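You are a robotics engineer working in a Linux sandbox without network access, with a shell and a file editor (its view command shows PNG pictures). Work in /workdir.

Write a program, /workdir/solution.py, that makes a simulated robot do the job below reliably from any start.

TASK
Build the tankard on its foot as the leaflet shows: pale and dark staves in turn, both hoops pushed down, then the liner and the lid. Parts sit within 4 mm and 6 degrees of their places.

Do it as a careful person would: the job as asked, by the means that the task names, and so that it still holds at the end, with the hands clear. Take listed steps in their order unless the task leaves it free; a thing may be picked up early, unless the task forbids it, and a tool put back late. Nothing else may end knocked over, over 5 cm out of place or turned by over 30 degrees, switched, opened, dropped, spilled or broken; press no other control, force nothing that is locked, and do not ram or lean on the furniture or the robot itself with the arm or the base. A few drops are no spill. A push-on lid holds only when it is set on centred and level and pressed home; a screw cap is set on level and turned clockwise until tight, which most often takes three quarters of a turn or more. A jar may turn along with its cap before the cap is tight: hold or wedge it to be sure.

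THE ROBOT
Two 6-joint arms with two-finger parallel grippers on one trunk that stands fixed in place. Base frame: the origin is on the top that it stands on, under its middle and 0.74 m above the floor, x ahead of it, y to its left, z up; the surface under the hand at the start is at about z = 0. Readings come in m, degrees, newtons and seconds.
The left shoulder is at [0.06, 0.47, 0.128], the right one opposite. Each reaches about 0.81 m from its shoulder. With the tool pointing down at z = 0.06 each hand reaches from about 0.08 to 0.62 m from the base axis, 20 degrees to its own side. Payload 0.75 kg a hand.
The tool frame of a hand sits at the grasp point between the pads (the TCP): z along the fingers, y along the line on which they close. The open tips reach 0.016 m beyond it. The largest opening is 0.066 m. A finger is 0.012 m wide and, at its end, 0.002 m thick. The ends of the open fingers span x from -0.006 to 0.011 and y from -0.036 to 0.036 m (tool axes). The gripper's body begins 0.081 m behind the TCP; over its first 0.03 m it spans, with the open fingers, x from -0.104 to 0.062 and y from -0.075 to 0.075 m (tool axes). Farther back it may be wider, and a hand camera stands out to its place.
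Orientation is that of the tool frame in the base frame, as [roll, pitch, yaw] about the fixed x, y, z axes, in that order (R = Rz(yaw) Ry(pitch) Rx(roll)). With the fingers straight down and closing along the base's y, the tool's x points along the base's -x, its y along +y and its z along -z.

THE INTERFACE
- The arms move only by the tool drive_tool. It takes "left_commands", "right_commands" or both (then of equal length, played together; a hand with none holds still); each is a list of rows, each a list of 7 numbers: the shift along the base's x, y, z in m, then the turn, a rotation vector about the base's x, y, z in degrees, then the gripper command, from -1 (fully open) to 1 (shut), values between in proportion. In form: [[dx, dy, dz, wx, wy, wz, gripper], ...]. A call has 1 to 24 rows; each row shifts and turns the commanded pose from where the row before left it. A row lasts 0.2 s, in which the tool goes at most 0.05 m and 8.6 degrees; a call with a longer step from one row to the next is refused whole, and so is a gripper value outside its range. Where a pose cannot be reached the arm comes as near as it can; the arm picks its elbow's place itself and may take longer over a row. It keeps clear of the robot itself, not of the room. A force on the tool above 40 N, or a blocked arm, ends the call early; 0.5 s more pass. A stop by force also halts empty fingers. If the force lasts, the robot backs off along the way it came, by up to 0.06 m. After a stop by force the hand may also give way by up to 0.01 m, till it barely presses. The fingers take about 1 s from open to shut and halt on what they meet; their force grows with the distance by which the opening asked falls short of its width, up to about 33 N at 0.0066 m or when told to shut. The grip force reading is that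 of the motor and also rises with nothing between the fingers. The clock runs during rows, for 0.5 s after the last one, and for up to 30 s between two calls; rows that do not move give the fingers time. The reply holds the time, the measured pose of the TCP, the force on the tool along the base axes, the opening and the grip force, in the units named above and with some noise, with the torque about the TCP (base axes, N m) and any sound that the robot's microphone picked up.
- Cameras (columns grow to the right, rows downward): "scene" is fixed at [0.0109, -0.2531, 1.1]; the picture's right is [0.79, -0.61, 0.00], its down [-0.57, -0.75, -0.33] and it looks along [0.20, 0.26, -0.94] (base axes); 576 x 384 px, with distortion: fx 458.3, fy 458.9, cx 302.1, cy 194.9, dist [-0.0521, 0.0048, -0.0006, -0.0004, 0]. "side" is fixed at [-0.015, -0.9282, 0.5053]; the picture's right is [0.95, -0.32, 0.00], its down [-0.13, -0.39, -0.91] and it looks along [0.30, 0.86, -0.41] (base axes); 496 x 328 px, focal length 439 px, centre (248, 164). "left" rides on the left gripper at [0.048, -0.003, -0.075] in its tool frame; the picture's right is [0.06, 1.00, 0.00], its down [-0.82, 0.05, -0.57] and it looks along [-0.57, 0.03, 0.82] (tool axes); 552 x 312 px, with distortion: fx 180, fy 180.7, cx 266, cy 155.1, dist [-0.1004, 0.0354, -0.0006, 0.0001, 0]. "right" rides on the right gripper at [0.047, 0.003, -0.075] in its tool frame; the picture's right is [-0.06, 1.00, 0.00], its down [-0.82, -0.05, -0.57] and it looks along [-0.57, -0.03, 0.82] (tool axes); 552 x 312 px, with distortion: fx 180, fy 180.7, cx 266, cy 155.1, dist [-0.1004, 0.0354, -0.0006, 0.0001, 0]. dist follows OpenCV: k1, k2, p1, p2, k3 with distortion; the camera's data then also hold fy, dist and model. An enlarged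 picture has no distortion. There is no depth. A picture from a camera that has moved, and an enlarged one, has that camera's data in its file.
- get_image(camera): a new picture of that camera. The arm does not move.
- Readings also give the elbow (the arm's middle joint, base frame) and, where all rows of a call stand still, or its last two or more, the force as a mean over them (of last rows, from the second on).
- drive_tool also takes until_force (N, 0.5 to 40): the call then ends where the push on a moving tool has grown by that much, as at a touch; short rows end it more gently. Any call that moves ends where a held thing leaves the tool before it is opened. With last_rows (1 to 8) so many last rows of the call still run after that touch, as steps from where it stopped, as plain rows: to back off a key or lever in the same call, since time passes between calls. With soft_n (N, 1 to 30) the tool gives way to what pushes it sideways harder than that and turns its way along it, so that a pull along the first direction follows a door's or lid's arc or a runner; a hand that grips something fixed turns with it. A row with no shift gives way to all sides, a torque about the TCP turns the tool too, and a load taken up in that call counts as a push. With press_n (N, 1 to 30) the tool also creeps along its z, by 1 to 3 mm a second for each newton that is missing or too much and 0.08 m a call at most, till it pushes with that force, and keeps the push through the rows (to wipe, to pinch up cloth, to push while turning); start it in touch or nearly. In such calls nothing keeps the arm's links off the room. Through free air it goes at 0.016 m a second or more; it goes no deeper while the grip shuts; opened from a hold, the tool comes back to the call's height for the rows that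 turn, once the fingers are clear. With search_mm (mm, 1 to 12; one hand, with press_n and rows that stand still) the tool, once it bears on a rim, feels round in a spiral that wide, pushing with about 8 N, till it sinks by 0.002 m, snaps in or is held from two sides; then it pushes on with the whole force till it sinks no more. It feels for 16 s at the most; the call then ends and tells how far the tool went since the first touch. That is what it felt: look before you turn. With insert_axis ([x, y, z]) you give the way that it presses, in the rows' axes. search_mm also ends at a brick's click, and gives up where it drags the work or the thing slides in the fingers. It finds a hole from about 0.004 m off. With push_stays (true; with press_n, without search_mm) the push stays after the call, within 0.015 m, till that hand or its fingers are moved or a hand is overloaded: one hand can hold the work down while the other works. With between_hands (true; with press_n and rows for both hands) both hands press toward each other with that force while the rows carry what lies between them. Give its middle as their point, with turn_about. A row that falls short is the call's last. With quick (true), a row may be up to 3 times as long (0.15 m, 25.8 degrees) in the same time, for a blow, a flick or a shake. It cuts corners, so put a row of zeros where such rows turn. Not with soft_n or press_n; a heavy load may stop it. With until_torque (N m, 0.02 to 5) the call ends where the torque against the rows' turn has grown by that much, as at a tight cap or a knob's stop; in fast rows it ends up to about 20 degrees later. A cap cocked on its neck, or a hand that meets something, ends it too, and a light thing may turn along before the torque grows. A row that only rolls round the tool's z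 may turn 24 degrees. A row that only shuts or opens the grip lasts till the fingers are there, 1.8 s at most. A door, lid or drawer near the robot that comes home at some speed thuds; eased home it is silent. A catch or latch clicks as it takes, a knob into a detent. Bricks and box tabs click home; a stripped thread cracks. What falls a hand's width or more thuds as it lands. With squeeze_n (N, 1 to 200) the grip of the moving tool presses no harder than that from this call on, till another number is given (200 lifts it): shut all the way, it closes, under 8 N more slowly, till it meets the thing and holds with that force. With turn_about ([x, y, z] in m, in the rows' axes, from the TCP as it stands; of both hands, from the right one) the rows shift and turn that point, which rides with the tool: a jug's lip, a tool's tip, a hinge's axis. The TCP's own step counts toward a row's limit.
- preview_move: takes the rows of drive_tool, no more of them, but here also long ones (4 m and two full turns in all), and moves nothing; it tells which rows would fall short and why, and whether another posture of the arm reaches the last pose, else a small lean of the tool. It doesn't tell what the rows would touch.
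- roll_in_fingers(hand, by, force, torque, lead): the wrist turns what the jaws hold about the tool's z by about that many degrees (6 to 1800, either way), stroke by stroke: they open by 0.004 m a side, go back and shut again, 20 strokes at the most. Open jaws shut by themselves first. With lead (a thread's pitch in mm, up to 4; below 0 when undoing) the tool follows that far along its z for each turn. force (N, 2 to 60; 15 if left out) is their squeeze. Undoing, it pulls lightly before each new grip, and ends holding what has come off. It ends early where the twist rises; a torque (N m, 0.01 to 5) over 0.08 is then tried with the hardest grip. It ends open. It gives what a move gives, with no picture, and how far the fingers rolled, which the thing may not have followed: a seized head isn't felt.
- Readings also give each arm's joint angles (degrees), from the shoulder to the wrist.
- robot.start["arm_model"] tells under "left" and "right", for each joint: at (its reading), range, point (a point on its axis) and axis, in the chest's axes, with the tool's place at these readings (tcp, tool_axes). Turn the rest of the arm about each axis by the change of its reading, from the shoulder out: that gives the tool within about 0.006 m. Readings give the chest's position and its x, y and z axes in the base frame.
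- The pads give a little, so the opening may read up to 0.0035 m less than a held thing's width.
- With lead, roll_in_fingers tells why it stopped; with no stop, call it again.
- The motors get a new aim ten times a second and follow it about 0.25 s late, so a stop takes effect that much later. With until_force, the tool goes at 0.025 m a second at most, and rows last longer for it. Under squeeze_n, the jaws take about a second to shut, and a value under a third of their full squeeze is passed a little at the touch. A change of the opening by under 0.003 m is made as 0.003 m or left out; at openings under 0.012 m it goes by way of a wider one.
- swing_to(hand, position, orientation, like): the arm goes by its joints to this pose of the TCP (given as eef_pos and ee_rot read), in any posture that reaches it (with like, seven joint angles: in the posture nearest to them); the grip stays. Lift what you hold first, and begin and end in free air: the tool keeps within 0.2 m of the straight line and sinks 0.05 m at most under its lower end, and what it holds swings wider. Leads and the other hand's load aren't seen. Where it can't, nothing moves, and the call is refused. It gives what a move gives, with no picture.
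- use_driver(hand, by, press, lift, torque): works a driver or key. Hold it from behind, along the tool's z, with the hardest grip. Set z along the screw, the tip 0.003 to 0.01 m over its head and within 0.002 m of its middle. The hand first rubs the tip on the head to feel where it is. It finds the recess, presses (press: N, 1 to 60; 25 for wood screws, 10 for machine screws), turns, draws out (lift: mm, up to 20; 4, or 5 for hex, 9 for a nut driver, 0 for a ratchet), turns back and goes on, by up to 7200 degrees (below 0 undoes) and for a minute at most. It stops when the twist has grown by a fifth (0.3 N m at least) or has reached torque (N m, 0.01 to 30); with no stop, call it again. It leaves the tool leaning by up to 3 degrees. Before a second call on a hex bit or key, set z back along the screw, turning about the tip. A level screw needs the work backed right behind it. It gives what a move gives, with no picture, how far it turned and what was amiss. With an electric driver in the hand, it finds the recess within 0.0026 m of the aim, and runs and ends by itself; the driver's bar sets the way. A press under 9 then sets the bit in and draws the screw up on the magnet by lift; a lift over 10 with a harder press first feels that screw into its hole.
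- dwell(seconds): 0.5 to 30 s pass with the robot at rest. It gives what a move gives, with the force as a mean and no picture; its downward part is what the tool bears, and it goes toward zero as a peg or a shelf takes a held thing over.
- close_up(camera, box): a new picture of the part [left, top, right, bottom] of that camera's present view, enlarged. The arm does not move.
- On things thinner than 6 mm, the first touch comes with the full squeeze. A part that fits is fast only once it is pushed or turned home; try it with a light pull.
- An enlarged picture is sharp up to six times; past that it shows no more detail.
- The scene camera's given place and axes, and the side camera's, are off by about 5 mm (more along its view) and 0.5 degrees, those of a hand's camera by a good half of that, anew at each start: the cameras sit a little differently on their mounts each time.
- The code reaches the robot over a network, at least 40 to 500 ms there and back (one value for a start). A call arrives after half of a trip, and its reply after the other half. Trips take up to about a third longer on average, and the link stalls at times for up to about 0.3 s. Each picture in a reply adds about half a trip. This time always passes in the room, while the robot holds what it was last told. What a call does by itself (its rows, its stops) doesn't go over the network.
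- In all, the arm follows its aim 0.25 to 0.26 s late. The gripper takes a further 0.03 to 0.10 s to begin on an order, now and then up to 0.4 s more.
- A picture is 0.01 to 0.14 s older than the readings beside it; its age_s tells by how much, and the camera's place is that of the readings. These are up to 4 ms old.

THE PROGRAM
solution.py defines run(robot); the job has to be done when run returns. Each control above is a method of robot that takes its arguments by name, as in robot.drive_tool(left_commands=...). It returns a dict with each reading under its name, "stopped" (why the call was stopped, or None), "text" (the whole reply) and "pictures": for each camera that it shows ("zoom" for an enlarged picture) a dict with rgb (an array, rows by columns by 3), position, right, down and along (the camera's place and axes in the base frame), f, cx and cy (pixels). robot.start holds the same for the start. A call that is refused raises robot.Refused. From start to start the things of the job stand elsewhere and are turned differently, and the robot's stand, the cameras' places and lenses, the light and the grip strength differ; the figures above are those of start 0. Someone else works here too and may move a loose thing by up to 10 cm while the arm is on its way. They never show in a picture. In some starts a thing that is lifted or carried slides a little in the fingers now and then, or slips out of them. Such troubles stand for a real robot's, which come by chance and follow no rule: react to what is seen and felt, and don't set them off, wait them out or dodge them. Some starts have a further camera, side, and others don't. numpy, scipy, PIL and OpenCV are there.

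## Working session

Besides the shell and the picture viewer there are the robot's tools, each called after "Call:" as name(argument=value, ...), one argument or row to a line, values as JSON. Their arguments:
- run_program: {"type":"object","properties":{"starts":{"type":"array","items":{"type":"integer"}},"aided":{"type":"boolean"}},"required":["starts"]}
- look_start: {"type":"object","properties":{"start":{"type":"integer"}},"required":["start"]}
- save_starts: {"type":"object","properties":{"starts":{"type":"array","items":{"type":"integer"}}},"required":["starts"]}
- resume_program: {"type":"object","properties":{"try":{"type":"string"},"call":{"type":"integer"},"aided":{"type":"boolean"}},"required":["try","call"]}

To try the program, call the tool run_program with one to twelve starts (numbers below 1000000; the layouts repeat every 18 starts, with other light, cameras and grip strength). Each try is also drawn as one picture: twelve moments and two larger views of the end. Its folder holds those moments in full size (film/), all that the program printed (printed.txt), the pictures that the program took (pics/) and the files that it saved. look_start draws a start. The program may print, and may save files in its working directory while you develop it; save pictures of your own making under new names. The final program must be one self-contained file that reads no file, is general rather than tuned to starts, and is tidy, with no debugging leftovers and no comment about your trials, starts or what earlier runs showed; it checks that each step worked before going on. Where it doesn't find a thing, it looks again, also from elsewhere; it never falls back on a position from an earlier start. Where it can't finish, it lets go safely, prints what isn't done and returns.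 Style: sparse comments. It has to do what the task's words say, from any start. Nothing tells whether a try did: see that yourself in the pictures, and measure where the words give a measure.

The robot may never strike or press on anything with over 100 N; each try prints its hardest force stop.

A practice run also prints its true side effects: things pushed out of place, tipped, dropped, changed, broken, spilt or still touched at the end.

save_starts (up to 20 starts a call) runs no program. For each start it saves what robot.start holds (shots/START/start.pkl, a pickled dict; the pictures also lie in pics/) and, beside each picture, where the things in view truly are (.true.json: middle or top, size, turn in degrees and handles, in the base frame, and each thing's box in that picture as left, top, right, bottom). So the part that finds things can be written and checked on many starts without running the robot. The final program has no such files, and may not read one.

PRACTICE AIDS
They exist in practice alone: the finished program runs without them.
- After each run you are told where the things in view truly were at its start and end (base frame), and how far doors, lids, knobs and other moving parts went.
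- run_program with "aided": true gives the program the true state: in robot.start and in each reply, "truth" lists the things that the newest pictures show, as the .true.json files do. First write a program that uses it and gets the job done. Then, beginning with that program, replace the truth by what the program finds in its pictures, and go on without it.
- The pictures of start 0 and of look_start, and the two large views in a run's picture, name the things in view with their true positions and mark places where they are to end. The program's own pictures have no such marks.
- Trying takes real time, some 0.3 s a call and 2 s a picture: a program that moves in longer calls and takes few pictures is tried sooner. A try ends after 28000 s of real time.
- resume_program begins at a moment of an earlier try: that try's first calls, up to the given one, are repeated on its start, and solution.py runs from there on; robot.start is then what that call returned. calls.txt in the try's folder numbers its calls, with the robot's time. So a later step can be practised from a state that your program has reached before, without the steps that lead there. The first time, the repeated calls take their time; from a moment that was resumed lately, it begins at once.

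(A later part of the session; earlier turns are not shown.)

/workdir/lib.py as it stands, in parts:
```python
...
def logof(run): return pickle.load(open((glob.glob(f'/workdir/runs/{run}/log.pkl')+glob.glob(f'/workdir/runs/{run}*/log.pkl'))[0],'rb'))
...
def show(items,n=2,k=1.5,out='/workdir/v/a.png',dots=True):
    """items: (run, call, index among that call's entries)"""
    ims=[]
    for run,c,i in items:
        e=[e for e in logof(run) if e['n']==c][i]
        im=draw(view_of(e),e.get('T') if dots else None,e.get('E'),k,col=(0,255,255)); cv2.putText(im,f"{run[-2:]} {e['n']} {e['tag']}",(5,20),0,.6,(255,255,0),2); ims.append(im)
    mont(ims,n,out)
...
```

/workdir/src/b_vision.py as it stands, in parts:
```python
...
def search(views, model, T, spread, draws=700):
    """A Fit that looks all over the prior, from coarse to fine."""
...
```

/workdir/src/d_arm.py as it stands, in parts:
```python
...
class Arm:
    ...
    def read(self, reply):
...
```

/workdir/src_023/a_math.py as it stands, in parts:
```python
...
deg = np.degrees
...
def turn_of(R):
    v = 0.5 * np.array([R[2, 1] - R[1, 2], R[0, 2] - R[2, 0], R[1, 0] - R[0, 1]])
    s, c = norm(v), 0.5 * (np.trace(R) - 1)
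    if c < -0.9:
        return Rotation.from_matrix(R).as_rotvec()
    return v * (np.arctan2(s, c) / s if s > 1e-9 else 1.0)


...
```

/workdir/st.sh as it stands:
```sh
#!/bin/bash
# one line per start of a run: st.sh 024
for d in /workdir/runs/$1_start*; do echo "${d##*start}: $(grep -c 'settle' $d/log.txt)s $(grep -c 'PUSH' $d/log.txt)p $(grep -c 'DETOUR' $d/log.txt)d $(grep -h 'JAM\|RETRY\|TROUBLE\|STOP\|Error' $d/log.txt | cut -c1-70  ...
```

```bash
cd /workdir && ./st.sh 024; echo; sed -n '/TRUTH staves/,$p' runs/024_start24/log.txt | grep -v "settle\| see \| fix " | cut -c1-230
```

```text
20: 127s 2p 1d [562] RETRY liner it does not go in;  end 12 71 tilt 1 | plain [ 1. 1. 52.] 1 | handle [ 0. -20. 83.] 5 -92 | steel [ 0. 0. 88.] 0 | tankard [ 1. -1. 165.] 0
23: 7s 0p 0d ValueError: need at least one array to concatenate; 
24: 82s 3p 1d   end 12 71 tilt 2 | plain [ 2. 0. 52.] 1 | handle [ 2. -22. 83.] 4 -91 | steel [ 3. -2. 88.] 1 | tankard [ 4. -3. 165.] 1
25: 9s 0p 0d ValueError: need at least one array to concatenate; 
26: 5s 0p 0d ValueError: need at least one array to concatenate; 
27: 8s 0p 0d ValueError: need at least one array to concatenate; 
32: 89s 3p 0d [375] STOP drive_tool stopped in row 6 (left hand): the held thing lef;[375] RETRY plain hoop it slipped out of the fingers;[534] STOP drive_tool stopped in row 9 (left hand): the held thing lef;[534] RETRY liner it slipped out of the fingers;[709] RETRY liner the liner was not found;[862] RETRY liner the liner was not found;[1014] RETRY liner the liner was not found;[1166] RETRY liner the liner was not found;[1319] RETRY liner the liner was not found;[1319] TROUBLE the liner was not found;  fail 12 71 tilt 2 | plain [-1. 0. 52.] 1 | handle [ -1. -22. 84.] 5 -90
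34: 79s 2p 1d   end 12 71 tilt 1 | plain [-1. 1. 52.] 1 | handle [ 0. -20. 83.] 4 -90 | steel [ 0. 0. 88.] 0 | tankard [ 0. -1. 165.] 0
35: 76s 2p 1d   end 12 71 tilt 1 | plain [ 0. 1. 52.] 1 | handle [ 1. -21. 83.] 4 -91 | steel [ 2. 0. 88.] 0 | tankard [ 2. -1. 165.] 0

[334] TRUTH staves 12 staves [ 0.5   0.67 71.  ] zmax 71.00 tilt 0
[339] SPOT handle hoop [ 18. 252.  16.] [  8.32 252.8   18.17] 0.39
[340] SPOT handle hoop [  6.  256.   22.2] [  5.17 254.75  19.99] 0.32
[341] SPOT handle hoop [ 10. 160.  16.] [  8.94 160.04  13.33] 0.16
[342] SPOT handle hoop [  6.  160.   22.2] [ -4.14 145.8   21.81] 0.25
[343] SPOT plain hoop [ 10. 248.   0.] [  8.85 250.74   0.65] 0.72
[344] SPOT liner [-78.  20.   0.] [-79.37  22.02  -0.02] 0.25
[345] SPOT liner [-70. 224.   0.] [-70.86 218.02   2.21] 0.16
[346] SPOT liner [ 22. 220.   0.] [ 19.05 211.92   1.42] 0.15
[347] SPOT lid [-402.  268.    0.] [-400.86  269.37    0.66] 0.06
[348] SPOT lid [-206.  224.    0.] [-220.46  208.05    3.7 ] 0.20
[349] SPOT lid [-378.  388.    0.] [-369.26  392.81   -2.07] 0.17
[352] SPOT handle hoop [  6.  252.   22.2] [  4.8  253.86  21.21] 0.39
[353] SPOT handle hoop [ 10. 248.  16.] [  8.16 250.61  19.24] 0.44
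[354] SPOT handle hoop [ 62.  176.   22.2] [ 57.15 178.72  22.04] 0.11
[355] SPOT handle hoop [ 74. 188.  16.] [ 74.72 196.94  16.26] 0.12
[356] SPOT liner [-226.  212.    0.] [-223.69  211.71    2.49] 0.57
[357] SPOT lid [-402.  236.    0.] [-402.41  237.75   -0.04] 0.06
[358] SPOT lid [-402.  188.    0.] [-399.4   185.79    0.92] 0.09
[359] SPOT lid [-402.  284.    0.] [-399.11  272.1     0.62] 0.11
[359] PLAN plain hoop 7.96 left 0.00 -132.41 [-47.8  -3.5]
[366] width 2.60 [ 0.32 -0.09  0.07]
[375] fused [ 0.46 -0.74  1.09 -0.24  0.06  0.13] sway [1.2  0.83] 0.71 1.42
[378] entry [-0.4  -0.67 -9.34] [ 0.72  0.55 -0.24]
[381] fused [ 0.02 -0.3  -0.79 -0.36 -0.09  0.05] sway [1.91 0.33] 0.76 1.35
[381] entry [ -0.97  -0.72 -11.27] [ 1.    0.84 -0.37]
[392] INSPECT plain hoop 0.71 [0.23 0.09 0.8 ] [ 0.24 -1.08 -0.19]
[393] TRUTH plain hoop 12 staves [ 0.33  0.67 71.  ] zmax 71.00 tilt 1 | plain [ 1.  0. 52.] 0
[401] PUSH plain hoop left 23.95 44.89 [ 0.58 -0.8  -0.33] [-12.7  10.9   2. ]
[411] INSPECT plain hoop 0.70 [ 0.05 -0.02  0.8 ] [ 0.3  -1.13 -0.21]
[412] TRUTH plain hoop 12 staves [ 0.33  0.58 71.  ] zmax 71.00 tilt 0 | plain [ 1.  0. 52.] 0
[417] SPOT handle hoop [  -2. -436.   16.] [  -2.68 -440.74   19.  ] 0.50
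[418] SPOT handle hoop [  -6.  -428.    22.2] [  -4.92 -428.26   20.18] 0.94
[419] SPOT lid [-226. -220.    0.] [-230.78 -219.61    0.06] 0.08
[420] SPOT lid [ 142. -236.    0.] [ 152.42 -222.73    0.25] 0.06
[421] SPOT lid [-398. -240.    0.] [-398.59 -237.59    0.31] 0.05
[424] SPOT lid [-226. -152.    0.] [-222.6  -148.32    0.74] 0.80
[424] PLAN handle hoop 7.18 right 15.00 89.17 [  0.   -78.43]
[431] width 15.50 [-0.42 -0.1  -0.63]
[441] fused [-0.22  0.1  -0.08 -0.22  0.08  0.24] sway [-1.38  1.97] 0.66 0.87
[444] entry [ 1.39 -0.22 -8.49] [-0.4   0.45 -0.01]
[447] fused [-0.92  0.2  -0.27 -0.21  0.71  0.15] sway [-0.8   2.66] 0.62 1.58
[447] entry [  0.69   0.08 -10.69] [-0.79  0.53  0.04]
[451] fused [-2.1   0.73  0.41  0.17  1.94 -0.3 ] sway [2.2  0.47] 0.63 1.08
[454] seat [-0.24 -0.14  1.16] [0.18 0.14 0.08] [-0.7  0.9  4.5]
[465] INSPECT handle hoop 0.88 [-0.45 -1.81  0.35] [ 4.5  -0.96 -0.41]
[466] TRUTH handle hoop 12 staves [ 0.58 -0.5  71.  ] zmax 71.00 tilt 2 | plain [ 1.  0. 52.] 1 | handle [  1. -21.  83.] 5 -90.00
[475] PUSH handle hoop left -56.09 74.91 [-0.37 -0.77 -3.45] [-6.5 12.3  2.9]
[484] INSPECT handle hoop 0.88 [ 0.2  -1.27 -0.59] [ 2.53 -0.15 -0.37]
[485] TRUTH handle hoop 12 staves [ 0.58  0.08 70.92] zmax 71.00 tilt 1 | plain [ 1.  0. 52.] 1 | handle [  0. -21.  83.] 3 -90.00
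[485] PLAN liner 20.80 left 20.00 175.98 [-30.3  -10.57]
[492] width 2.90 [-0.27 -0.65 -0.41]
[501] fused [-0.05  0.6  -0.61  0.09  0.07 -0.42] sway [2.95 2.32] 0.89 0.52
[504] entry [-0.08 -1.2  -8.53] [ 0.54  0.41 -0.19]
[507] fused [-0.36  1.7  -2.31  0.08  0.17 -0.19] sway [ 3.38 -0.07] 0.72 0.33
[507] entry [ -0.26  -0.37 -10.62] [0.5  0.39 0.09]
[511] fused [-0.03  1.52 -2.51 -0.17 -0.09 -0.25] sway [ 2.19 -0.64] 0.75 0.21
[514] seat [-0.27 -0.83 -0.37] [ 0.04 -0.22 -0.2 ] [ 0.  -0.6  7.1]
[525] INSPECT liner 0.88 [-0.38  0.1   0.1 ] [ 0.1  -0.48 -0.69]
[526] TRUTH liner 12 staves [ 0.42  0.25 71.  ] zmax 71.00 tilt 1 | plain [ 1.  1. 52.] 1 | handle [  0. -20.  83.] 4 -91.00 | steel [ 1.  0. 88.] 0
[528] INSPECT handle hoop 0.90 [ 0.27 -1.68 -0.57] [ 3.55  0.03 -0.63]
[529] TRUTH handle hoop 12 staves [ 0.42  0.25 71.  ] zmax 71.00 tilt 1 | plain [ 1.  1. 52.] 1 | handle [  0. -20.  83.] 4 -91.00 | steel [ 1.  0. 88.] 0
[529] PLAN lid 16.70 right 15.00 -75.37 [0.78 1.36]
[539] width 22.10 [-0.59 -0.03 -0.1 ]
[541] DETOUR right [10.09 17.1  20.42  4.92 12.28  6.83] [-222.46 -147.05   77.32    0.5     0.74  228.23]
[548] fused [-0.81  0.12 -0.68  0.06 -0.28 -0.01] sway [ 4.14 -2.79] 0.68 0.46
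[553] entry [ 0.26  0.91 -0.25] [ 0.25 -0.54  0.27]
[554] entry [ 0.45  2.03 -1.36] [ 0.27 -0.54  0.3 ]
[558] fused [-2.46  0.11 -2.19  0.01 -0.01 -0.01] sway [5.02 0.46] 0.67 0.80
[561] entry [-0.13 -0.76 -1.77] [-0.2  -0.16  0.23]
[562] entry [ 0.66 -0.24 -2.34] [-0.16 -0.31  0.21]
[566] fused [-2.82  0.17 -2.11  0.04 -0.07 -0.05] sway [5.57 0.51] 0.68 0.82
[569] entry [-1.06  0.79 -8.59] [-0.47  0.27  0.25]
[572] fused [-2.96  0.09 -2.32 -0.17  0.09  0.01] sway [ 6.39 -0.23] 0.67 0.68
[572] entry [-2.06  1.66 -9.09] [-0.24  0.42  0.27]
[573] seat [ 3.76  2.24 -1.49] [-0.44  0.44  0.33] [ -9.3 -13.7   1. ]
[584] INSPECT lid 0.76 [ 4.34 -1.82  0.97] [ 0.56  0.81 -0.29]
[585] TRUTH lid 12 staves [ 2.08 -0.5  71.  ] zmax 71.00 tilt 3 | plain [ 2.  0. 52.] 1 | handle [  3. -21.  83.] 4 -91.00 | steel [ 3. -1. 88.] 1 | tankard [  5.  -2. 165.] 1
[593] PUSH lid left 21.61 113.91 [-0.73  1.42  4.44] [-5.6 10.2  7.3]
[602] INSPECT lid 0.80 [ 3.17 -2.6   0.51] [0.24 0.24 0.58]
[603] TRUTH lid 12 staves [ 1.92 -0.83 71.  ] zmax 71.00 tilt 2 | plain [ 2.  0. 52.] 1 | handle [  2. -22.  83.] 4 -91.00 | steel [ 3. -2. 88.] 1 | tankard [  4.  -3. 165.] 1
[606] TRUTH end 12 staves [ 1.92 -0.83 71.  ] zmax 71.00 tilt 2 | plain [ 2.  0. 52.] 1 | handle [  2. -22.  83.] 4 -91.00 | steel [ 3. -2. 88.] 1 | tankard [  4.  -3. 165.] 1
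```

```bash
cd /workdir && sed -n '/TRUTH staves/,$p' runs/024_start32/log.txt | sed -n '/PLAN liner/,$p' | cut -c1-200 | head -60
```

```text
[523] PLAN liner 40.24 left 40.00 -131.62 [-26.27 -18.5 ]
[527] see left 156 0.96 [ 0.45  2.21 -3.2   0.51 -0.25  0.01]
[529] settle [-1.59 -1.29 -0.  ] 3.82 [-0.11 -0.86  0.5  -0.28 -0.37 -0.61] [1 1 1 1 1 1]
[530] settle [-0.74 -0.07 -0.  ] 1.93 [-0.03 -0.39  0.16  0.09 -0.04  0.37] [1 1 1 1 1 1]
[531] width 3.60 [-0.08  0.55  1.87]
[533] see left 119 0.92 [-3.62  6.9   0.8   1.24  1.88 -1.35]
[534] STOP drive_tool stopped in row 9 (left hand): the held thing left the tool; the commanded pose is now the measured one
[534] TEXT ['stopped in row 9 (left hand): the held thing left the tool; the commanded pose is now the measured one']
[534] RETRY liner it slipped out of the fingers
[538] see left 64 0.27 [-0.34  0.55  2.06 -0.54  0.98  0.02]
[538] SPOT liner [-82.  16.   0.] [-82.34  16.55   2.06] 0.27
[539] see left 50 0.21 [-10.14 -12.84   0.73  -1.34  -2.21   1.97]
[539] SPOT liner [-74. 152.   0.] [-84.14 139.16   0.73] 0.21
[540] see left 17 0.08 [ 1.66 -6.13 -0.5   0.92 -1.1   3.41]
[540] SPOT liner [-158.  268.    0.] [-156.34  261.87   -0.5 ] 0.08
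[541] see left 6 0.05 [ 3.55  0.73  0.33 -0.31  0.19  0.35]
[541] SPOT lid [-406.  268.    0.] [-402.45  268.73    0.33] 0.05
[542] see left 17 0.15 [ 1.8  -0.5   0.82 -0.81  0.44 -0.14]
[542] SPOT lid [-58.  96.   0.] [-56.2   95.5    0.82] 0.15
[545] see left 58 0.27 [-2.44  4.2   0.55 -1.17  0.68 -0.08]
[545] SPOT liner [-78.  -4.   0.] [-80.44   0.2    0.55] 0.27
[546] see left 27 0.12 [ 3.03 -1.16 -0.12  1.46 -1.36  0.01]
[546] SPOT liner [ 62. 192.   0.] [ 65.03 190.84  -0.12] 0.12
[547] see left 22 0.12 [-1.52 -1.6   0.29 -0.24  0.11 -0.  ]
[547] SPOT liner [-166.  164.    0.] [-167.52  162.4     0.29] 0.12
[548] see left 4 0.03 [-1.44 -5.2   0.68 -0.03  0.6   0.04]
[548] SPOT lid [-278.   96.    0.] [-279.44   90.8     0.68] 0.03
[549] see left 6 0.05 [ 1.97 -0.41  0.39 -1.18  0.03  0.18]
[549] SPOT lid [-406.  200.    0.] [-404.03  199.59    0.39] 0.05
[550] see left 20 0.17 [  8.3  -12.61   0.75   0.37   0.14   3.48]
[550] SPOT lid [-54.  96.   0.] [-45.7   83.39   0.75] 0.17
[553] see left 45 0.19 [11.57 -0.79  2.02  1.87 -0.43  0.05]
[553] SPOT liner [-142.  -36.    0.] [-130.43  -36.79    2.02] 0.19
[554] see left 31 0.14 [ -3.22 -15.48   0.4    0.3    0.87  -0.03]
[554] SPOT liner [-70. 104.   0.] [-73.22  88.52   0.4 ] 0.14
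[555] see left 38 0.17 [ 7.27 -3.12 -0.12 -0.92  0.66  0.58]
[555] SPOT liner [-134.  152.    0.] [-126.73  148.88   -0.12] 0.17
[556] see left 16 0.14 [-11.11  -7.12   0.65  -0.7   -0.12   0.19]
[556] SPOT lid [-42. 100.   0.] [-53.11  92.88   0.65] 0.14
[559] see left 40 0.17 [ 4.53 -4.32  0.14  1.84  0.9   0.81]
[559] SPOT liner [-118.  124.    0.] [-113.47  119.68    0.14] 0.17
[560] see left 26 0.14 [ 5.3  -1.46 -0.53 -0.41 -0.45 -0.04]
[560] SPOT liner [  2. 204.   0.] [  7.3  202.54  -0.53] 0.14
[561] see left 28 0.12 [-7.76 -5.48  1.05  2.36 -1.37  0.88]
[561] SPOT liner [-50. 220.   0.] [-57.76 214.52   1.05] 0.12
[562] see left 4 0.08 [ 1.93  0.79 -0.09 -0.08  0.49  0.03]
[562] SPOT lid [-62.  72.   0.] [-60.07  72.79  -0.09] 0.08
[563] see left 18 0.15 [ 5.1   0.59 -1.28  0.2  -0.07  0.5 ]
[563] SPOT lid [-154.   96.    0.] [-148.9    96.59   -1.28] 0.15
[564] see left 31 0.27 [  2.9  -14.62   2.7    0.69  -1.36  -0.22]
[564] SPOT lid [-106.   96.    0.] [-103.1    81.38    2.7 ] 0.27
[567] see left 48 0.20 [ 4.46  1.97 -1.36 -3.04  1.44  0.3 ]
[567] SPOT liner [-170.  116.    0.] [-165.54  117.97   -1.36] 0.20
[568] see left 62 0.26 [-3.66 -0.28  1.92  2.35  0.99  2.06]
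[568] SPOT liner [-322.  124.    0.] [-325.66  123.72    1.92] 0.26
[569] see left 32 0.14 [ -5.67 -11.68   1.26   1.72   0.95  -4.01]
[569] SPOT liner [118. 156.   0.] [112.33 144.32   1.26] 0.14
[570] see left 15 0.13 [-1.65 -1.46  0.04 -0.83 -0.17  0.09]
[570] SPOT lid [-410.  412.    0.] [-411.65  410.54    0.04] 0.13
[571] see left 4 0.03 [-3.58 -0.04  0.13 -0.16 -0.18 -0.01]
```

```bash
cd /workdir && sed -n '/TRUTH staves/,/PLAN handle/p' runs/024_start32/log.txt | grep -v "SPOT\|settle" | grep -v "see left [0-9]* 0\.[0-3]" | cut -c1-200 | head -60; ls runs/024_start32 runs/024_start32/film; sed -n '370,377p;530,536p' runs/024_start32/calls.txt | cut -c1-250
```

```text
[355] TRUTH staves 12 staves [ 0.08 -0.17 71.  ] zmax 71.00 tilt 0
[360] see left 236 0.88 [ 0.24 12.04 -1.96  0.18  3.34 -9.65]
[361] see left 108 0.78 [-4.96  1.18 -1.07 -0.28  1.09  3.86]
[363] see left 201 0.86 [0.9  7.78 4.94 0.43 0.21 3.36]
[366] PLAN plain hoop 47.40 left 20.00 -161.12 [-45.84 -13.6 ]
[369] see left 111 0.63 [-2.17  1.92  0.88 -0.37  0.99  0.05]
[374] width 2.70 [-0.25 -0.18  1.05]
[375] STOP drive_tool stopped in row 6 (left hand): the held thing left the tool; the commanded pose is now the measured one
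[375] TEXT ['stopped in row 6 (left hand): the held thing left the tool; the commanded pose is now the measured one']
[375] RETRY plain hoop it slipped out of the fingers
[379] see left 105 0.77 [-7.1   3.8  -1.    0.26  1.08  2.73]
[382] PLAN plain hoop 47.36 left 20.00 -162.25 [-45.84 -13.6 ]
[385] see left 108 0.64 [-2.37  1.5   0.88 -0.18  0.84 -0.29]
[388] width 2.70 [ 0.09 -0.19  0.73]
[390] see left 102 0.79 [-0.55  2.86  1.05  1.02  0.68 -1.  ]
[394] fix right (473, 0.83) [ 0.22  0.79 -0.67 -0.04  0.04 -0.11]
[395] see left 90 0.74 [ 0.1  -0.06 -0.12 -0.11 -0.21  0.05]
[396] fix left (409, 0.71) [-0.67  1.    0.82  0.17 -0.27  0.06]
[397] see left 90 0.74 [ 0.02  0.01 -0.    0.01 -0.03 -0.02]
[397] see right 128 0.93 [ 0.44 -1.28  1.48 -0.31 -0.09  0.24]
[397] see right 369 0.81 [-0.39 -0.49  0.81  0.09 -0.29  0.31]
[397] fused [ 0.58 -1.08  1.33 -0.15 -0.04  0.19] sway [-1.08 -0.7 ] 0.81 0.31
[400] entry [ 0.32  0.77 -9.26] [0.5  0.48 0.33]
[401] see left 77 0.73 [ 0.01 -0.02 -0.18 -0.21 -0.06  0.01]
[402] fix left (335, 0.67) [ 0.55 -0.34  0.01  0.05  0.12  0.04]
[403] see left 76 0.72 [-0.   -0.01 -0.03 -0.03  0.02 -0.01]
[403] see right 93 0.85 [ 0.15 -1.33  0.82 -0.08  0.08  0.24]
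[403] see right 170 0.86 [-0.31 -0.45  0.48 -0.02 -0.12  0.42]
[403] fused [ 0.47 -1.02  0.87 -0.05  0.06  0.18] sway [-0.59 -0.4 ] 0.86 0.42
[403] entry [ -0.3    1.   -10.09] [0.72 0.54 0.26]
[409] fix left (372, 0.8) [-0.03  0.14 -0.68 -0.04 -0.03 -0.02]
[412] fix right (407, 0.82) [-0.14  0.05  0.17  0.02 -0.02  0.02]
[414] see left 81 0.72 [-0.16  0.12 -0.26 -1.64 -1.23  0.13]
[414] see right 78 0.70 [ 0.16  1.48  0.09  0.73 -2.33 -0.1 ]
[414] INSPECT plain hoop 0.71 [-0.87  0.8   0.03] [-0.57 -1.46 -0.  ]
[415] TRUTH plain hoop 12 staves [ 0.25 -0.08 71.  ] zmax 71.00 tilt 1 | plain [-1.  0. 52.] 1
[419] fix right (185, 0.76) [ 0.84  0.06 -0.28  0.   -0.02  0.1 ]
[423] PUSH plain hoop right 21.04 -45.07 [-0.01 -0.32  0.08] [-10.7 -10.    4.2]
[427] fix right (444, 0.85) [ 0.27  0.43  0.03 -0.09 -0.05 -0.08]
[430] fix left (453, 0.83) [-0.1   0.19  0.11  0.02 -0.07 -0.02]
[432] see left 76 0.67 [-0.16 -0.25 -0.14 -1.63 -1.17  0.11]
[432] see right 73 0.66 [ 0.77  1.23 -0.84  0.56 -2.78 -0.14]
[432] see left 79 0.70 [ -0.05  -0.29 -11.96  -1.66  -1.72   0.16]
[432] see right 83 0.73 [  0.36   1.11 -11.97   1.1   -2.94  -0.04]
[432] INSPECT plain hoop 0.71 [-1.01  0.37  0.38] [-0.37 -1.96 -0.04]
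[433] TRUTH plain hoop 12 staves [-0.33 -0.33 71.  ] zmax 71.00 tilt 0 | plain [-1.  0. 52.] 1
[433] PLAN handle hoop 5.70 right 15.00 -179.71 [  0.   -78.43]
runs/024_start32:
calls.txt
film
film.png
handle.pkl
job.pkl
log.pkl
log.txt
pics
plain.pkl
printed.txt
solution.py
trace.npy

runs/024_start32/film:
00_0s.png
01_55s.png
02_112s.png
03_180s.png
04_282s.png
05_437s.png
06_594s.png
07_738s.png
08_861s.png
09_1062s.png
10_1314s.png
11_1510s.png
370 583.4 s drive_tool
371 585.0 s drive_tool
372 587.0 s drive_tool
373 588.6 s drive_tool
374 590.4 s drive_tool
375 592.5 s drive_tool
376 594.1 s drive_tool
377 597.5 s drive_tool
530 829.5 s drive_tool
531 831.3 s drive_tool
532 833.1 s drive_tool
533 833.2 s close_up
534 836.9 s drive_tool
535 839.3 s drive_tool
536 842.5 s drive_tool
```

```bash
cd /workdir && sed -n '/PLAN liner/,/PLAN lid/p' runs/024_start20/log.txt | grep -v "SPOT" | grep -v "see left [0-9]* 0\.[0-3]" | cut -c1-170 | head -120
```

```text
[499] PLAN liner 41.75 left 35.00 -130.96 [-30.28 -10.64]
[503] see left 161 0.96 [ 0.1   2.53 -3.67  0.41 -0.01  0.06]
[505] settle [ 0.84  1.26 -0.  ] 0.93 [ 0.45  0.05 -0.23 -1.09  0.16  0.52] [1 1 1 1 1 1]
[506] settle [ 0.57 -0.13  0.  ] -0.45 [ 0.19  0.1   0.05 -0.89 -0.26  0.72] [1 0 0 1 0 1]
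[507] width 3.70 [ 0.53 -0.19 -0.56]
[509] see left 125 0.97 [ 3.55  5.15 -1.67  0.59 -1.32 -0.17]
[513] fix right (355, 0.7) [ 0.07  0.07 -0.12  0.02  0.01 -0.02]
[514] see left 112 0.88 [ 0.73  0.27 -0.28  0.13 -0.37  0.13]
[515] fix left (106, 0.93) [ 0.02 -0.76  0.67  0.11  0.04 -0.05]
[516] see left 113 0.88 [ 0.    0.03 -0.01  0.   -0.   -0.  ]
[516] see right 109 0.81 [ 2.5   2.33  1.89 -0.59  1.11 -0.23]
[516] see right 385 0.86 [ 2.99  1.75 -0.55 -0.05  0.19  0.88]
[516] fused [-0.24  0.81  0.34 -0.06  0.19 -0.08] sway [3.42 1.87] 0.86 0.88
[518] settle [ 1.53  1.4  -0.  ] 10.15 [ 0.32  0.09 -0.07 -0.37 -0.22  0.08] [1 1 1 1 1 1]
[519] settle [-0.67 -3.55  0.  ] 4.33 [-0.39  0.51  0.02  0.19  0.05 -0.45] [1 1 1 1 1 1]
[520] settle [-1.53  0.93 -0.  ] 12.07 [ 0.06 -0.01 -0.47  0.1   0.67 -0.13] [1 1 1 1 1 1]
[521] settle [-0.92  0.2  -0.  ] 6.05 [ 0.02  0.23  0.21  0.02 -0.02 -0.14] [1 1 1 1 1 1]
[522] settle [-0.93  0.12 -0.  ] 11.63 [-0.02 -0.6   0.76  0.13 -0.51 -0.38] [0 1 1 0 1 0]
[523] settle [-0.03 -0.19 -0.  ] 7.42 [-0.15  0.25 -0.    0.3  -0.03 -0.25] [0 1 1 0 1 0]
[524] entry [-1.17 -1.15 -5.96] [0.37 0.12 0.01]
[525] see left 116 0.89 [-7.08  1.86  2.06  0.61  3.32 -1.36]
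[526] fix left (147, 0.85) [ 0.33  0.22  0.69  0.02  0.08 -0.02]
[527] see left 117 0.91 [-0.02  0.02  0.02  0.01  0.02 -0.03]
[527] see right 113 0.68 [ 3.17  3.47  5.75  0.06 -0.32 -0.35]
[527] see right 122 0.42 [-0.88 -2.94  0.43  0.51  0.08  1.96]
[527] fused [-0.75  0.93  2.96  0.14 -0.04 -0.08] sway [-0. -0.] 0.42 1.98
[527] entry [ 9.18  0.36 -2.05] [ 0.45 -3.03 -1.36]
[529] see left 108 0.90 [ 6.86  3.1  -1.63  1.51 -3.2   1.22]
[530] fix left (103, 0.94) [ 0.34  0.19  0.42  0.    0.08 -0.04]
[531] see left 115 0.88 [ 0.03 -0.02 -0.04 -0.02 -0.04 -0.  ]
[531] see right 114 0.83 [ 2.88  2.59  5.3  -0.27  0.28 -0.31]
[531] see right 295 0.72 [ 7.8   0.79  2.16 -0.12  0.19 -0.02]
[531] fused [-0.35  0.56  3.55  0.02  0.05 -0.06] sway [8.24 1.08] 0.72 -0.02
[533] settle [-0.41  0.62 -0.  ] 9.68 [ 0.12 -0.48  0.93 -0.1  -0.7  -0.18] [1 1 1 1 1 1]
[534] entry [-2.51 -3.64 -0.53] [-0.54 -0.18 -0.22]
[535] entry [-2.94 -5.15 -1.96] [-0.44 -0.12 -0.42]
[537] see left 128 0.96 [-0.98 -4.13  0.48 -1.85  0.5  -0.11]
[538] fix left (140, 0.86) [-0.2   0.15 -0.18 -0.03 -0.05 -0.04]
[539] see left 122 0.97 [-0.01 -0.01  0.    0.    0.01  0.01]
[539] see right 118 0.86 [ 1.68  1.68  6.79 -1.04  1.5  -0.52]
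[539] see right 307 0.68 [11.99  3.44  2.58 -0.13 -0.07 -0.43]
[539] fused [-0.6   0.03  4.46 -0.18  0.28 -0.02] sway [11.83  3.74] 0.68 -0.44
[541] settle [-0.35  0.97 -0.  ] 11.11 [ 0.1  -0.03 -0.18 -0.04  0.25  0.16] [1 1 1 1 1 1]
[542] settle [-0.49 -0.44 -0.  ] 11.75 [ 0.1  -0.13 -0.11 -0.27  0.18 -0.06] [1 0 0 1 0 1]
[543] entry [-4.11 -4.34 -1.45] [-0.32  0.15 -0.06]
[544] entry [-3.69 -5.62 -5.71] [ 0.18  0.33 -0.18]
[546] see left 117 0.93 [-0.94 -0.51  0.31 -0.23  0.46 -0.17]
[547] fix left (120, 0.94) [ 0.06 -0.1   0.05  0.01  0.02 -0.01]
[548] see left 120 0.95 [ 0.02  0.01 -0.01 -0.   -0.02  0.  ]
[548] see right 113 0.84 [ 2.27  1.74  7.98 -0.77  0.46 -0.27]
[548] see right 297 0.66 [13.7   4.5   2.29  0.06 -0.02 -0.96]
[548] fused [-0.39 -0.17  5.86 -0.15  0.01  0.03] sway [13.66  4.37] 0.66 -0.97
[550] settle [ 0.03  0.02 -0.  ] 11.94 [ 0.01 -0.52  0.64  0.01 -0.59 -0.23] [1 1 1 1 1 1]
[551] entry [-2.82 -4.05  3.92] [-0.94 -0.24 -0.14]
[552] entry [-2.6  -5.59  2.72] [-0.69 -0.2  -0.09]
[554] see left 122 0.93 [-0.47 -1.72  0.2  -0.76  0.25 -0.07]
[555] fix left (127, 0.87) [-0.14 -0.01 -0.15  0.01 -0.05  0.01]
[556] see left 120 0.94 [-0.01  0.    0.01  0.    0.    0.  ]
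[556] see right 120 0.87 [ 1.88  1.74  7.77 -1.04  1.5  -0.31]
[556] see right 171 0.38 [10.13  1.71  1.65 -0.03  0.33 -1.72]
[556] fused [-0.64 -0.08  5.28 -0.17  0.31  0.05] sway [0. 0.] 0.38 -1.73
[558] settle [-1.31 -0.61 -0.  ] 9.66 [ 0.06 -0.49  0.9  -0.22 -0.53 -0.14] [1 1 1 1 1 1]
[559] settle [ 0.02 -0.16 -0.  ] 7.90 [-0.05  0.53 -0.62  0.16  0.49 -0.29] [0 1 1 0 1 0]
[560] entry [-1.32 -4.08  5.5 ] [-0.98 -0.05  0.09]
[561] entry [ 0.51 -5.51  5.61] [-0.99 -0.24  0.1 ]
[562] RETRY liner it does not go in
[565] fix left (240, 0.6) [-0.58 -0.64  0.19 -0.06  0.01  0.26]
[566] settle [-1.32 -1.43  0.01] 7.85 [ 0.06 -0.19  0.17 -0.84  0.15  1.01] [1 1 1 1 1 1]
[567] settle [ 0.71 -0.33  0.02] 9.33 [ 0.27  0.11 -0.42 -0.93  0.41  1.09] [1 1 1 1 1 1]
[568] settle [ 0.74 -0.    0.02] 9.45 [ 0.3   0.08 -0.4  -0.95  0.39  1.21] [0 1 1 0 1 0]
[569] settle [1.03 0.15 0.01] 8.99 [ 0.44 -0.26  0.3  -1.46 -0.49  1.8 ] [0 1 1 0 1 0]
[570] settle [-0.28  1.52  0.01] 8.88 [ 0.37 -0.01 -0.22 -0.4   0.34  0.43] [0 1 1 0 1 0]
[571] settle [0.01 0.69 0.01] 8.55 [ 0.24 -0.1   0.03 -0.54  0.    0.81] [1 0 0 1 0 1]
[578] see left 196 0.85 [-1.55 -1.92  3.64 -0.11  0.19  2.21]
[578] PLAN liner 41.71 left 40.00 -117.78 [-26.27 -18.5 ]
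[581] see left 147 0.91 [-0.02  0.59 -2.78  0.33  0.01  0.02]
[583] settle [ 0.16 -1.84 -0.  ] 1.23 [-0.17 -0.23  0.14 -0.12 -0.31  0.25] [1 1 1 1 1 1]
[584] settle [-0.71 -1.01  0.  ] -2.39 [ 0.28  0.09  0.27 -1.73 -0.52  1.84] [1 0 0 1 0 1]
[585] settle [ 0.69 -0.18  0.  ] -1.61 [ 0.15  0.18  0.27 -0.03 -0.8   0.25] [1 0 0 1 0 1]
[586] width 4.10 [ 0.44 -0.37 -1.81]
[588] see left 99 0.80 [-6.81  8.25  2.12  1.63  3.83 -1.98]
[592] fix right (260, 0.52) [-0.3  -0.05 -0.09 -0.03 -0.07  0.  ]
[593] see left 104 0.91 [-0.28 -0.06 -0.12 -0.09  0.13 -0.07]
[594] fix left None [0. 0. 0. 0. 0. 0.]
[595] see left 104 0.91 [-0.    0.   -0.    0.    0.    0.01]
[595] see right 108 0.82 [ 3.82 -1.35  1.08 -0.88 -0.56  0.03]
[595] see right 325 0.72 [ 7.95 -3.33 -1.04 -0.47 -0.01 -0.77]
[595] fused [ 2.04 -1.59  0.61 -0.72 -0.33  0.05] sway [ 7.95 -2.24] 0.72 -0.78
[597] settle [-0.9  -3.62 -0.  ] 9.58 [-0.22  0.17 -0.35 -0.16  0.48 -0.29] [1 1 1 1 1 1]
[598] settle [ 0.08 -0.2  -0.  ] 7.90 [ 0.07  0.13  0.13 -0.07 -0.17 -0.39] [1 1 1 1 1 1]
[599] entry [-1.28 -3.53 -4.2 ] [-0.58  0.55  0.24]
[600] entry [-1.33 -5.12 -6.79] [-0.22  0.49  0.11]
[602] see left 102 0.89 [-2.24  0.96  0.68  0.38  1.06 -0.4 ]
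[603] fix left None [0. 0. 0. 0. 0. 0.]
[604] see left 98 0.85 [-0.   -0.04 -0.04 -0.03  0.   -0.  ]
[604] see right 100 0.76 [ 2.05 -1.04  0.93 -1.2   0.56  0.25]
[604] see right 340 0.76 [ 9.23 -3.38 -1.55 -0.36  0.02 -1.32]
[604] fused [ 1.14 -1.11  0.48 -0.83  0.05  0.02] sway [ 9.28 -2.54] 0.76 -1.33
[606] settle [-1.29 -2.72 -0.  ] 6.28 [-0.05  0.23  0.09 -0.38  0.17 -0.12] [1 1 1 1 1 1]
[607] settle [-0.87 -1.13 -0.  ] 9.46 [-0.36 -0.15  0.35  0.68 -0.17 -0.61] [1 1 1 1 1 1]
[608] settle [-0.2   3.29 -0.  ] 8.66 [ 0.26 -0.05  0.33  0.18 -0.29 -0.27] [1 1 1 1 1 1]
[609] settle [-1.65 -1.84 -0.  ] 8.47 [-0.06 -0.49  1.06 -0.26 -0.59  0.08] [1 0 0 1 0 1]
[610] settle [ 0.4  -0.98 -0.  ] 9.74 [ 0.08 -0.12  0.3  -0.46 -0.31  0.37] [1 1 1 1 1 1]
[611] settle [ 0.25 -0.98 -0.  ] 9.67 [-0.17 -0.29  0.65  0.15 -0.61 -0.03] [1 0 0 1 0 1]
[612] settle [-0.08 -0.64 -0.  ] 10.08 [ 0.02 -0.32  0.59 -0.14 -0.52 -0.09] [1 0 0 1 0 1]
[613] entry [ 0.06  0.25 -9.22] [0.33 0.57 0.17]
[614] see left 103 0.90 [ 1.76  0.12 -0.5   0.13 -0.83  0.35]
[615] fix left (67, 0.86) [ 0.08 -0.71  0.17  0.05  0.04 -0.04]
[616] see left 106 0.91 [ 0.03 -0.09 -0.08 -0.07 -0.02 -0.  ]
[616] see right 96 0.87 [ 4.12  0.46  0.23 -0.64  0.25 -0.09]
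[616] see right 147 0.56 [ 8.02 -4.65 -0.66 -0.62 -0.14 -0.97]
[616] fused [ 0.38  0.04 -1.04 -0.37  0.08 -0.09] sway [ 7.7  -3.21] 0.56 -0.98
[616] entry [  0.58  -1.26 -11.37] [-0.58  1.04  0.41]
[618] see left 78 0.91 [-0.48 -0.59 -0.13 -0.21  0.24 -0.07]
[619] fix left (192, 0.67) [ 0.33 -0.7   0.03 -0.1  -0.1  -0.02]
[620] see left 78 0.91 [ 0.03 -0.04  0.02 -0.   -0.01  0.  ]
[620] see right 76 0.87 [ 3.28  1.63  1.25 -0.46 -0.12 -0.24]
[620] see right 181 0.66 [ 3.82 -1.58 -1.21 -0.59 -0.26 -1.51]
[620] fused [ 0.14  0.84 -0.83 -0.24 -0.05 -0.17] sway [ 3.23 -0.2 ] 0.66 -1.52
[621] settle [-0.43 -1.08  0.  ] 4.71 [-0.1   0.07  0.29 -0.02 -0.24  0.18] [1 1 1 1 1 1]
```

```bash
cd /workdir && export OMP_NUM_THREADS=1 && rm -f v/a.png && python3 -c "
from lib import *
r='024_start20'
show([(r,516,1),(r,527,1),(r,531,2),(r,539,2),(r,548,2),(r,595,2)],3,1.2)
"
```

```text
(no output)
```

View /workdir/v/a.png

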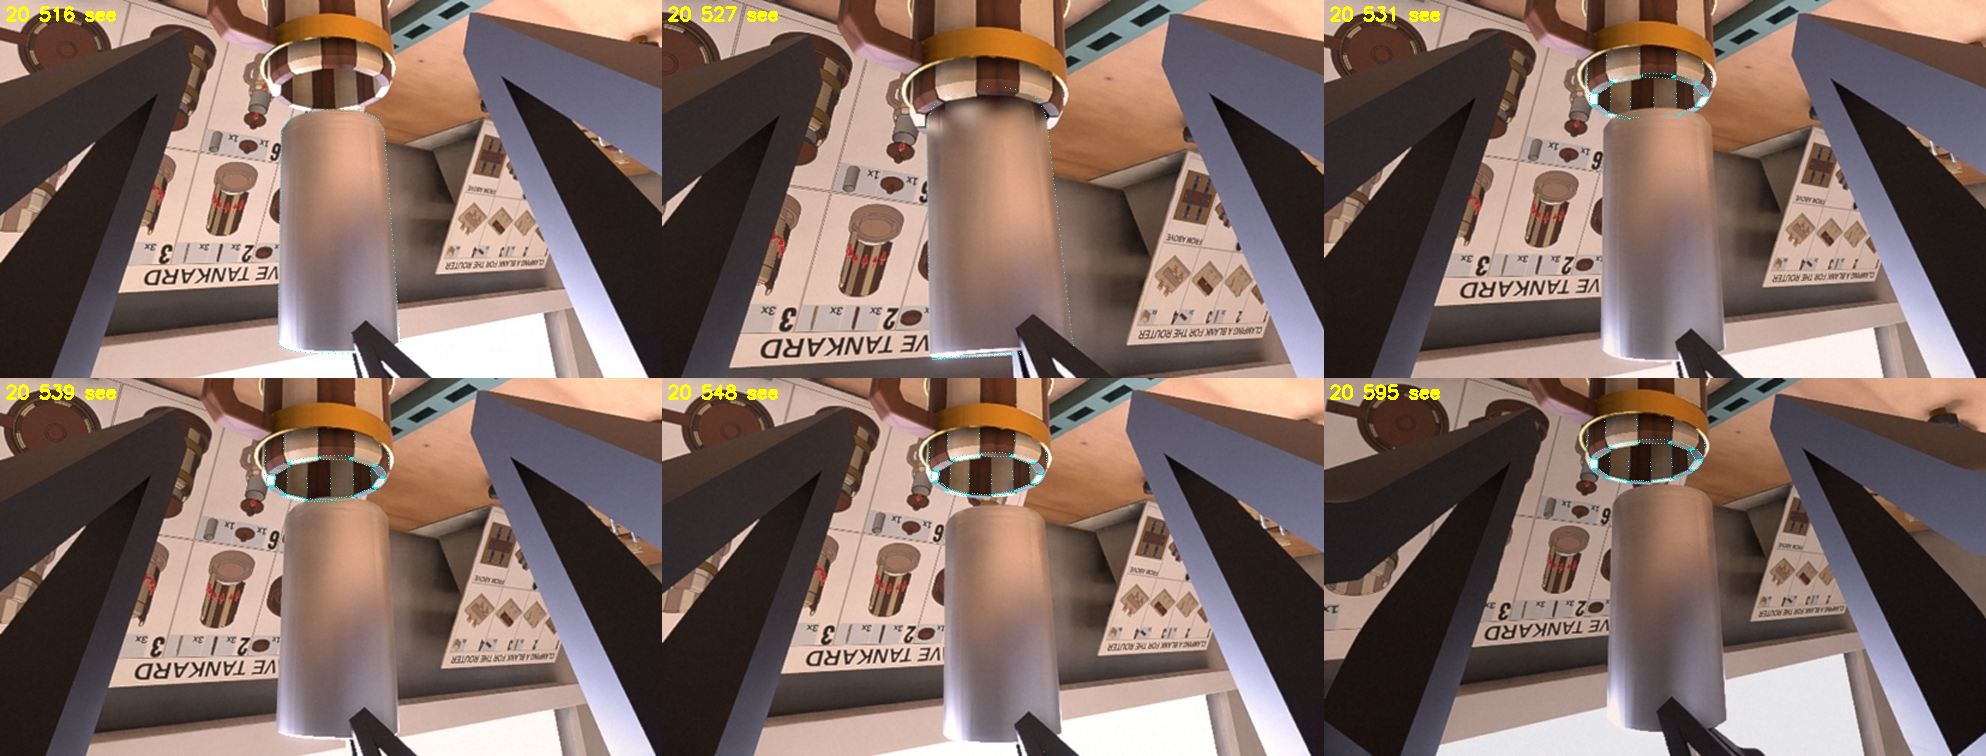

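```bash
cd /workdir && export OMP_NUM_THREADS=1 && python3 -c "
from lib import *
L=logof('024_start20'); ref=None
for e in L:
    if 513<=e['n']<=560 and (e.get('side')==-1 or (e['tag']=='fix' and e['n']==513)) and e.get('shape')!='ring':
        T=e['view']['told']
        if ref is None: ref=T
        print(e['n'],e['tag'],(T[:3,3]-ref[:3,3])*1e3,deg(turn_of(ref[:3,:3].T@T[:3,:3])), e['cam'][:3,3]*1e3)
"
python3 - <<'E'
import re
print(open('/workdir/runs/024_start20/calls.txt').read().split('\n')[510:518])
E
```

```text
513 fix [0. 0. 0.] [0. 0. 0.] [-203.37 -170.49  250.35]
516 see [-0.7  0.5 -0.6] [ 0.05  0.03 -0.04] [-203.37 -170.49  250.35]
527 see [-1.1  0.6 -2.3] [ 0.25  0.05 -0.23] [-203.37 -170.49  250.35]
531 see [-1.1  0.6 -2.5] [ 0.28  0.05 -0.26] [-203.37 -170.49  250.35]
539 see [-1.1  0.6 -3.1] [ 0.32  0.06 -0.31] [-203.37 -170.49  250.35]
548 see [-1.   0.7 -3.5] [ 0.37  0.04 -0.35] [-203.37 -170.49  250.35]
556 see [-1.   0.7 -3.6] [ 0.43 -0.   -0.33] [-203.37 -170.49  250.35]
['511 947.6 s drive_tool', '512 948.6 s drive_tool', '513 949.0 s get_image', '514 949.5 s close_up', '515 950.2 s get_image', '516 950.8 s close_up', '517 953.3 s drive_tool', '518 955.1 s drive_tool']
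```

```bash
cd /workdir; cat runs/024_start32/printed.txt | head; ls runs/024_start32/pics | head -3;  cat runs/024_start32/pics/$(ls runs/024_start32/pics | grep json | sed -n 20p) | head -c 900; export OMP_NUM_THREADS=1; rm -f v/a.png; python3 -c "
from lib import *
r='024_start32'
print([(e['n'],e['tag']) for e in logof(r) if 366<e['n']<380 or 525<e['n']<540])
show([(r,369,0),(r,378,0),(r,390,0),(r,527,0),(r,533,0),(r,537,0)],3,1.2)
"
```

```text
the liner was not found
000_left.json
000_left.png
000_right.json
{"position": [0.4421, -0.0901, 0.1873], "right": [-0.8844, -0.4667, 0.0067], "down": [-0.2206, 0.4304, 0.8752], "along": [-0.4114, 0.7726, -0.4836], "f": 337.1, "cx": 282.1, "cy": 286.8, "age_s": 0.037}[(369, 'see'), (378, 'scan'), (379, 'see'), (527, 'see'), (533, 'see'), (537, 'scan'), (538, 'see'), (539, 'see')]
```

View /workdir/v/a.png

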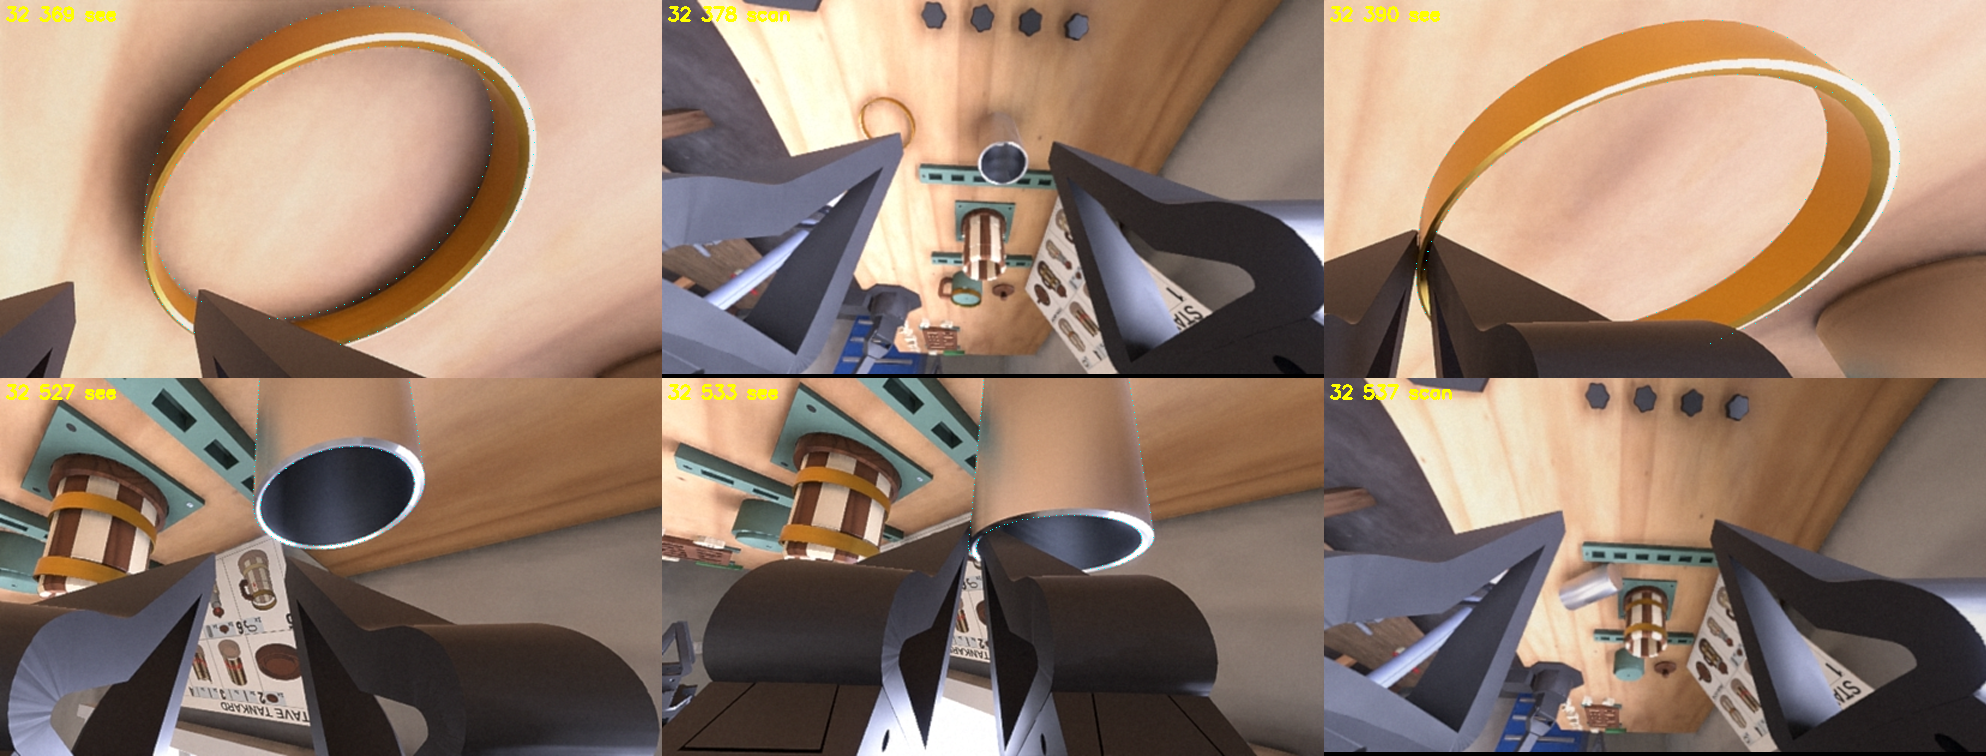

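```bash
cd /workdir && grep -l "left the tool\|held thing" runs/*/log.txt | xargs grep -h -H "STOP.*held" | cut -c1-120; ls runs | wc -l; python3 - <<'E'
import re,glob,numpy as np
# in-hand changes of staves between successive measures
for f in sorted(glob.glob('/workdir/runs/02[0-4]_start*/log.txt')):
    L=open(f).read().split('\n'); out=[]; state=None
    for l in L:
        if 'TRUTH staves' in l: break
        if ' width ' in l: state=0
        m=re.search(r'^\[(\d+)\] see (\w+) (\d+) ([\d.]+) \[(.*)\]',l)
        if m and state is not None:
            x=np.array(m.group(5).split(),float)
            if np.abs(x[:3]).max()>5 or np.abs(x[3:]).max()>4: out.append((m.group(1),state,m.group(4),x.round(1).tolist()))
            state+=1
        if ' seat ' in l: state=None
    print(f.split('/')[-2],len(out),out[:2])
E
```

```text
runs/018_start0/log.txt:[340] STOP drive_tool stopped in row 6 (left hand): the held thing left the tool; the commanded 
runs/020_start10/log.txt:[401] STOP drive_tool stopped in row 6 (right hand): the held thing left the tool; the commande
runs/024_start32/log.txt:[375] STOP drive_tool stopped in row 6 (left hand): the held thing left the tool; the commanded
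runs/024_start32/log.txt:[534] STOP drive_tool stopped in row 9 (left hand): the held thing left the tool; the commanded
65
020_start0 0 []
020_start1 0 []
020_start10 0 []
020_start16 0 []
020_start2 0 []
020_start3 0 []
020_start6 0 []
020_start8 0 []
021_start0 0 []
022_start0 1 [('448', 0, '0.89', [-4.4, 6.6, 1.1, 1.0, 2.8, -1.7])]
023_start19 0 []
023_start20 1 [('329', 1, '0.68', [-2.4, -8.5, 0.4, -4.2, 1.3, 0.5])]
023_start21 0 []
023_start22 0 []
023_start23 0 []
023_start24 0 []
023_start26 0 []
023_start28 0 []
023_start32 0 []
023_start34 0 []
024_start20 0 []
024_start23 0 []
024_start24 0 []
024_start25 0 []
024_start26 0 []
024_start27 0 []
024_start32 0 []
024_start34 0 []
024_start35 0 []
```

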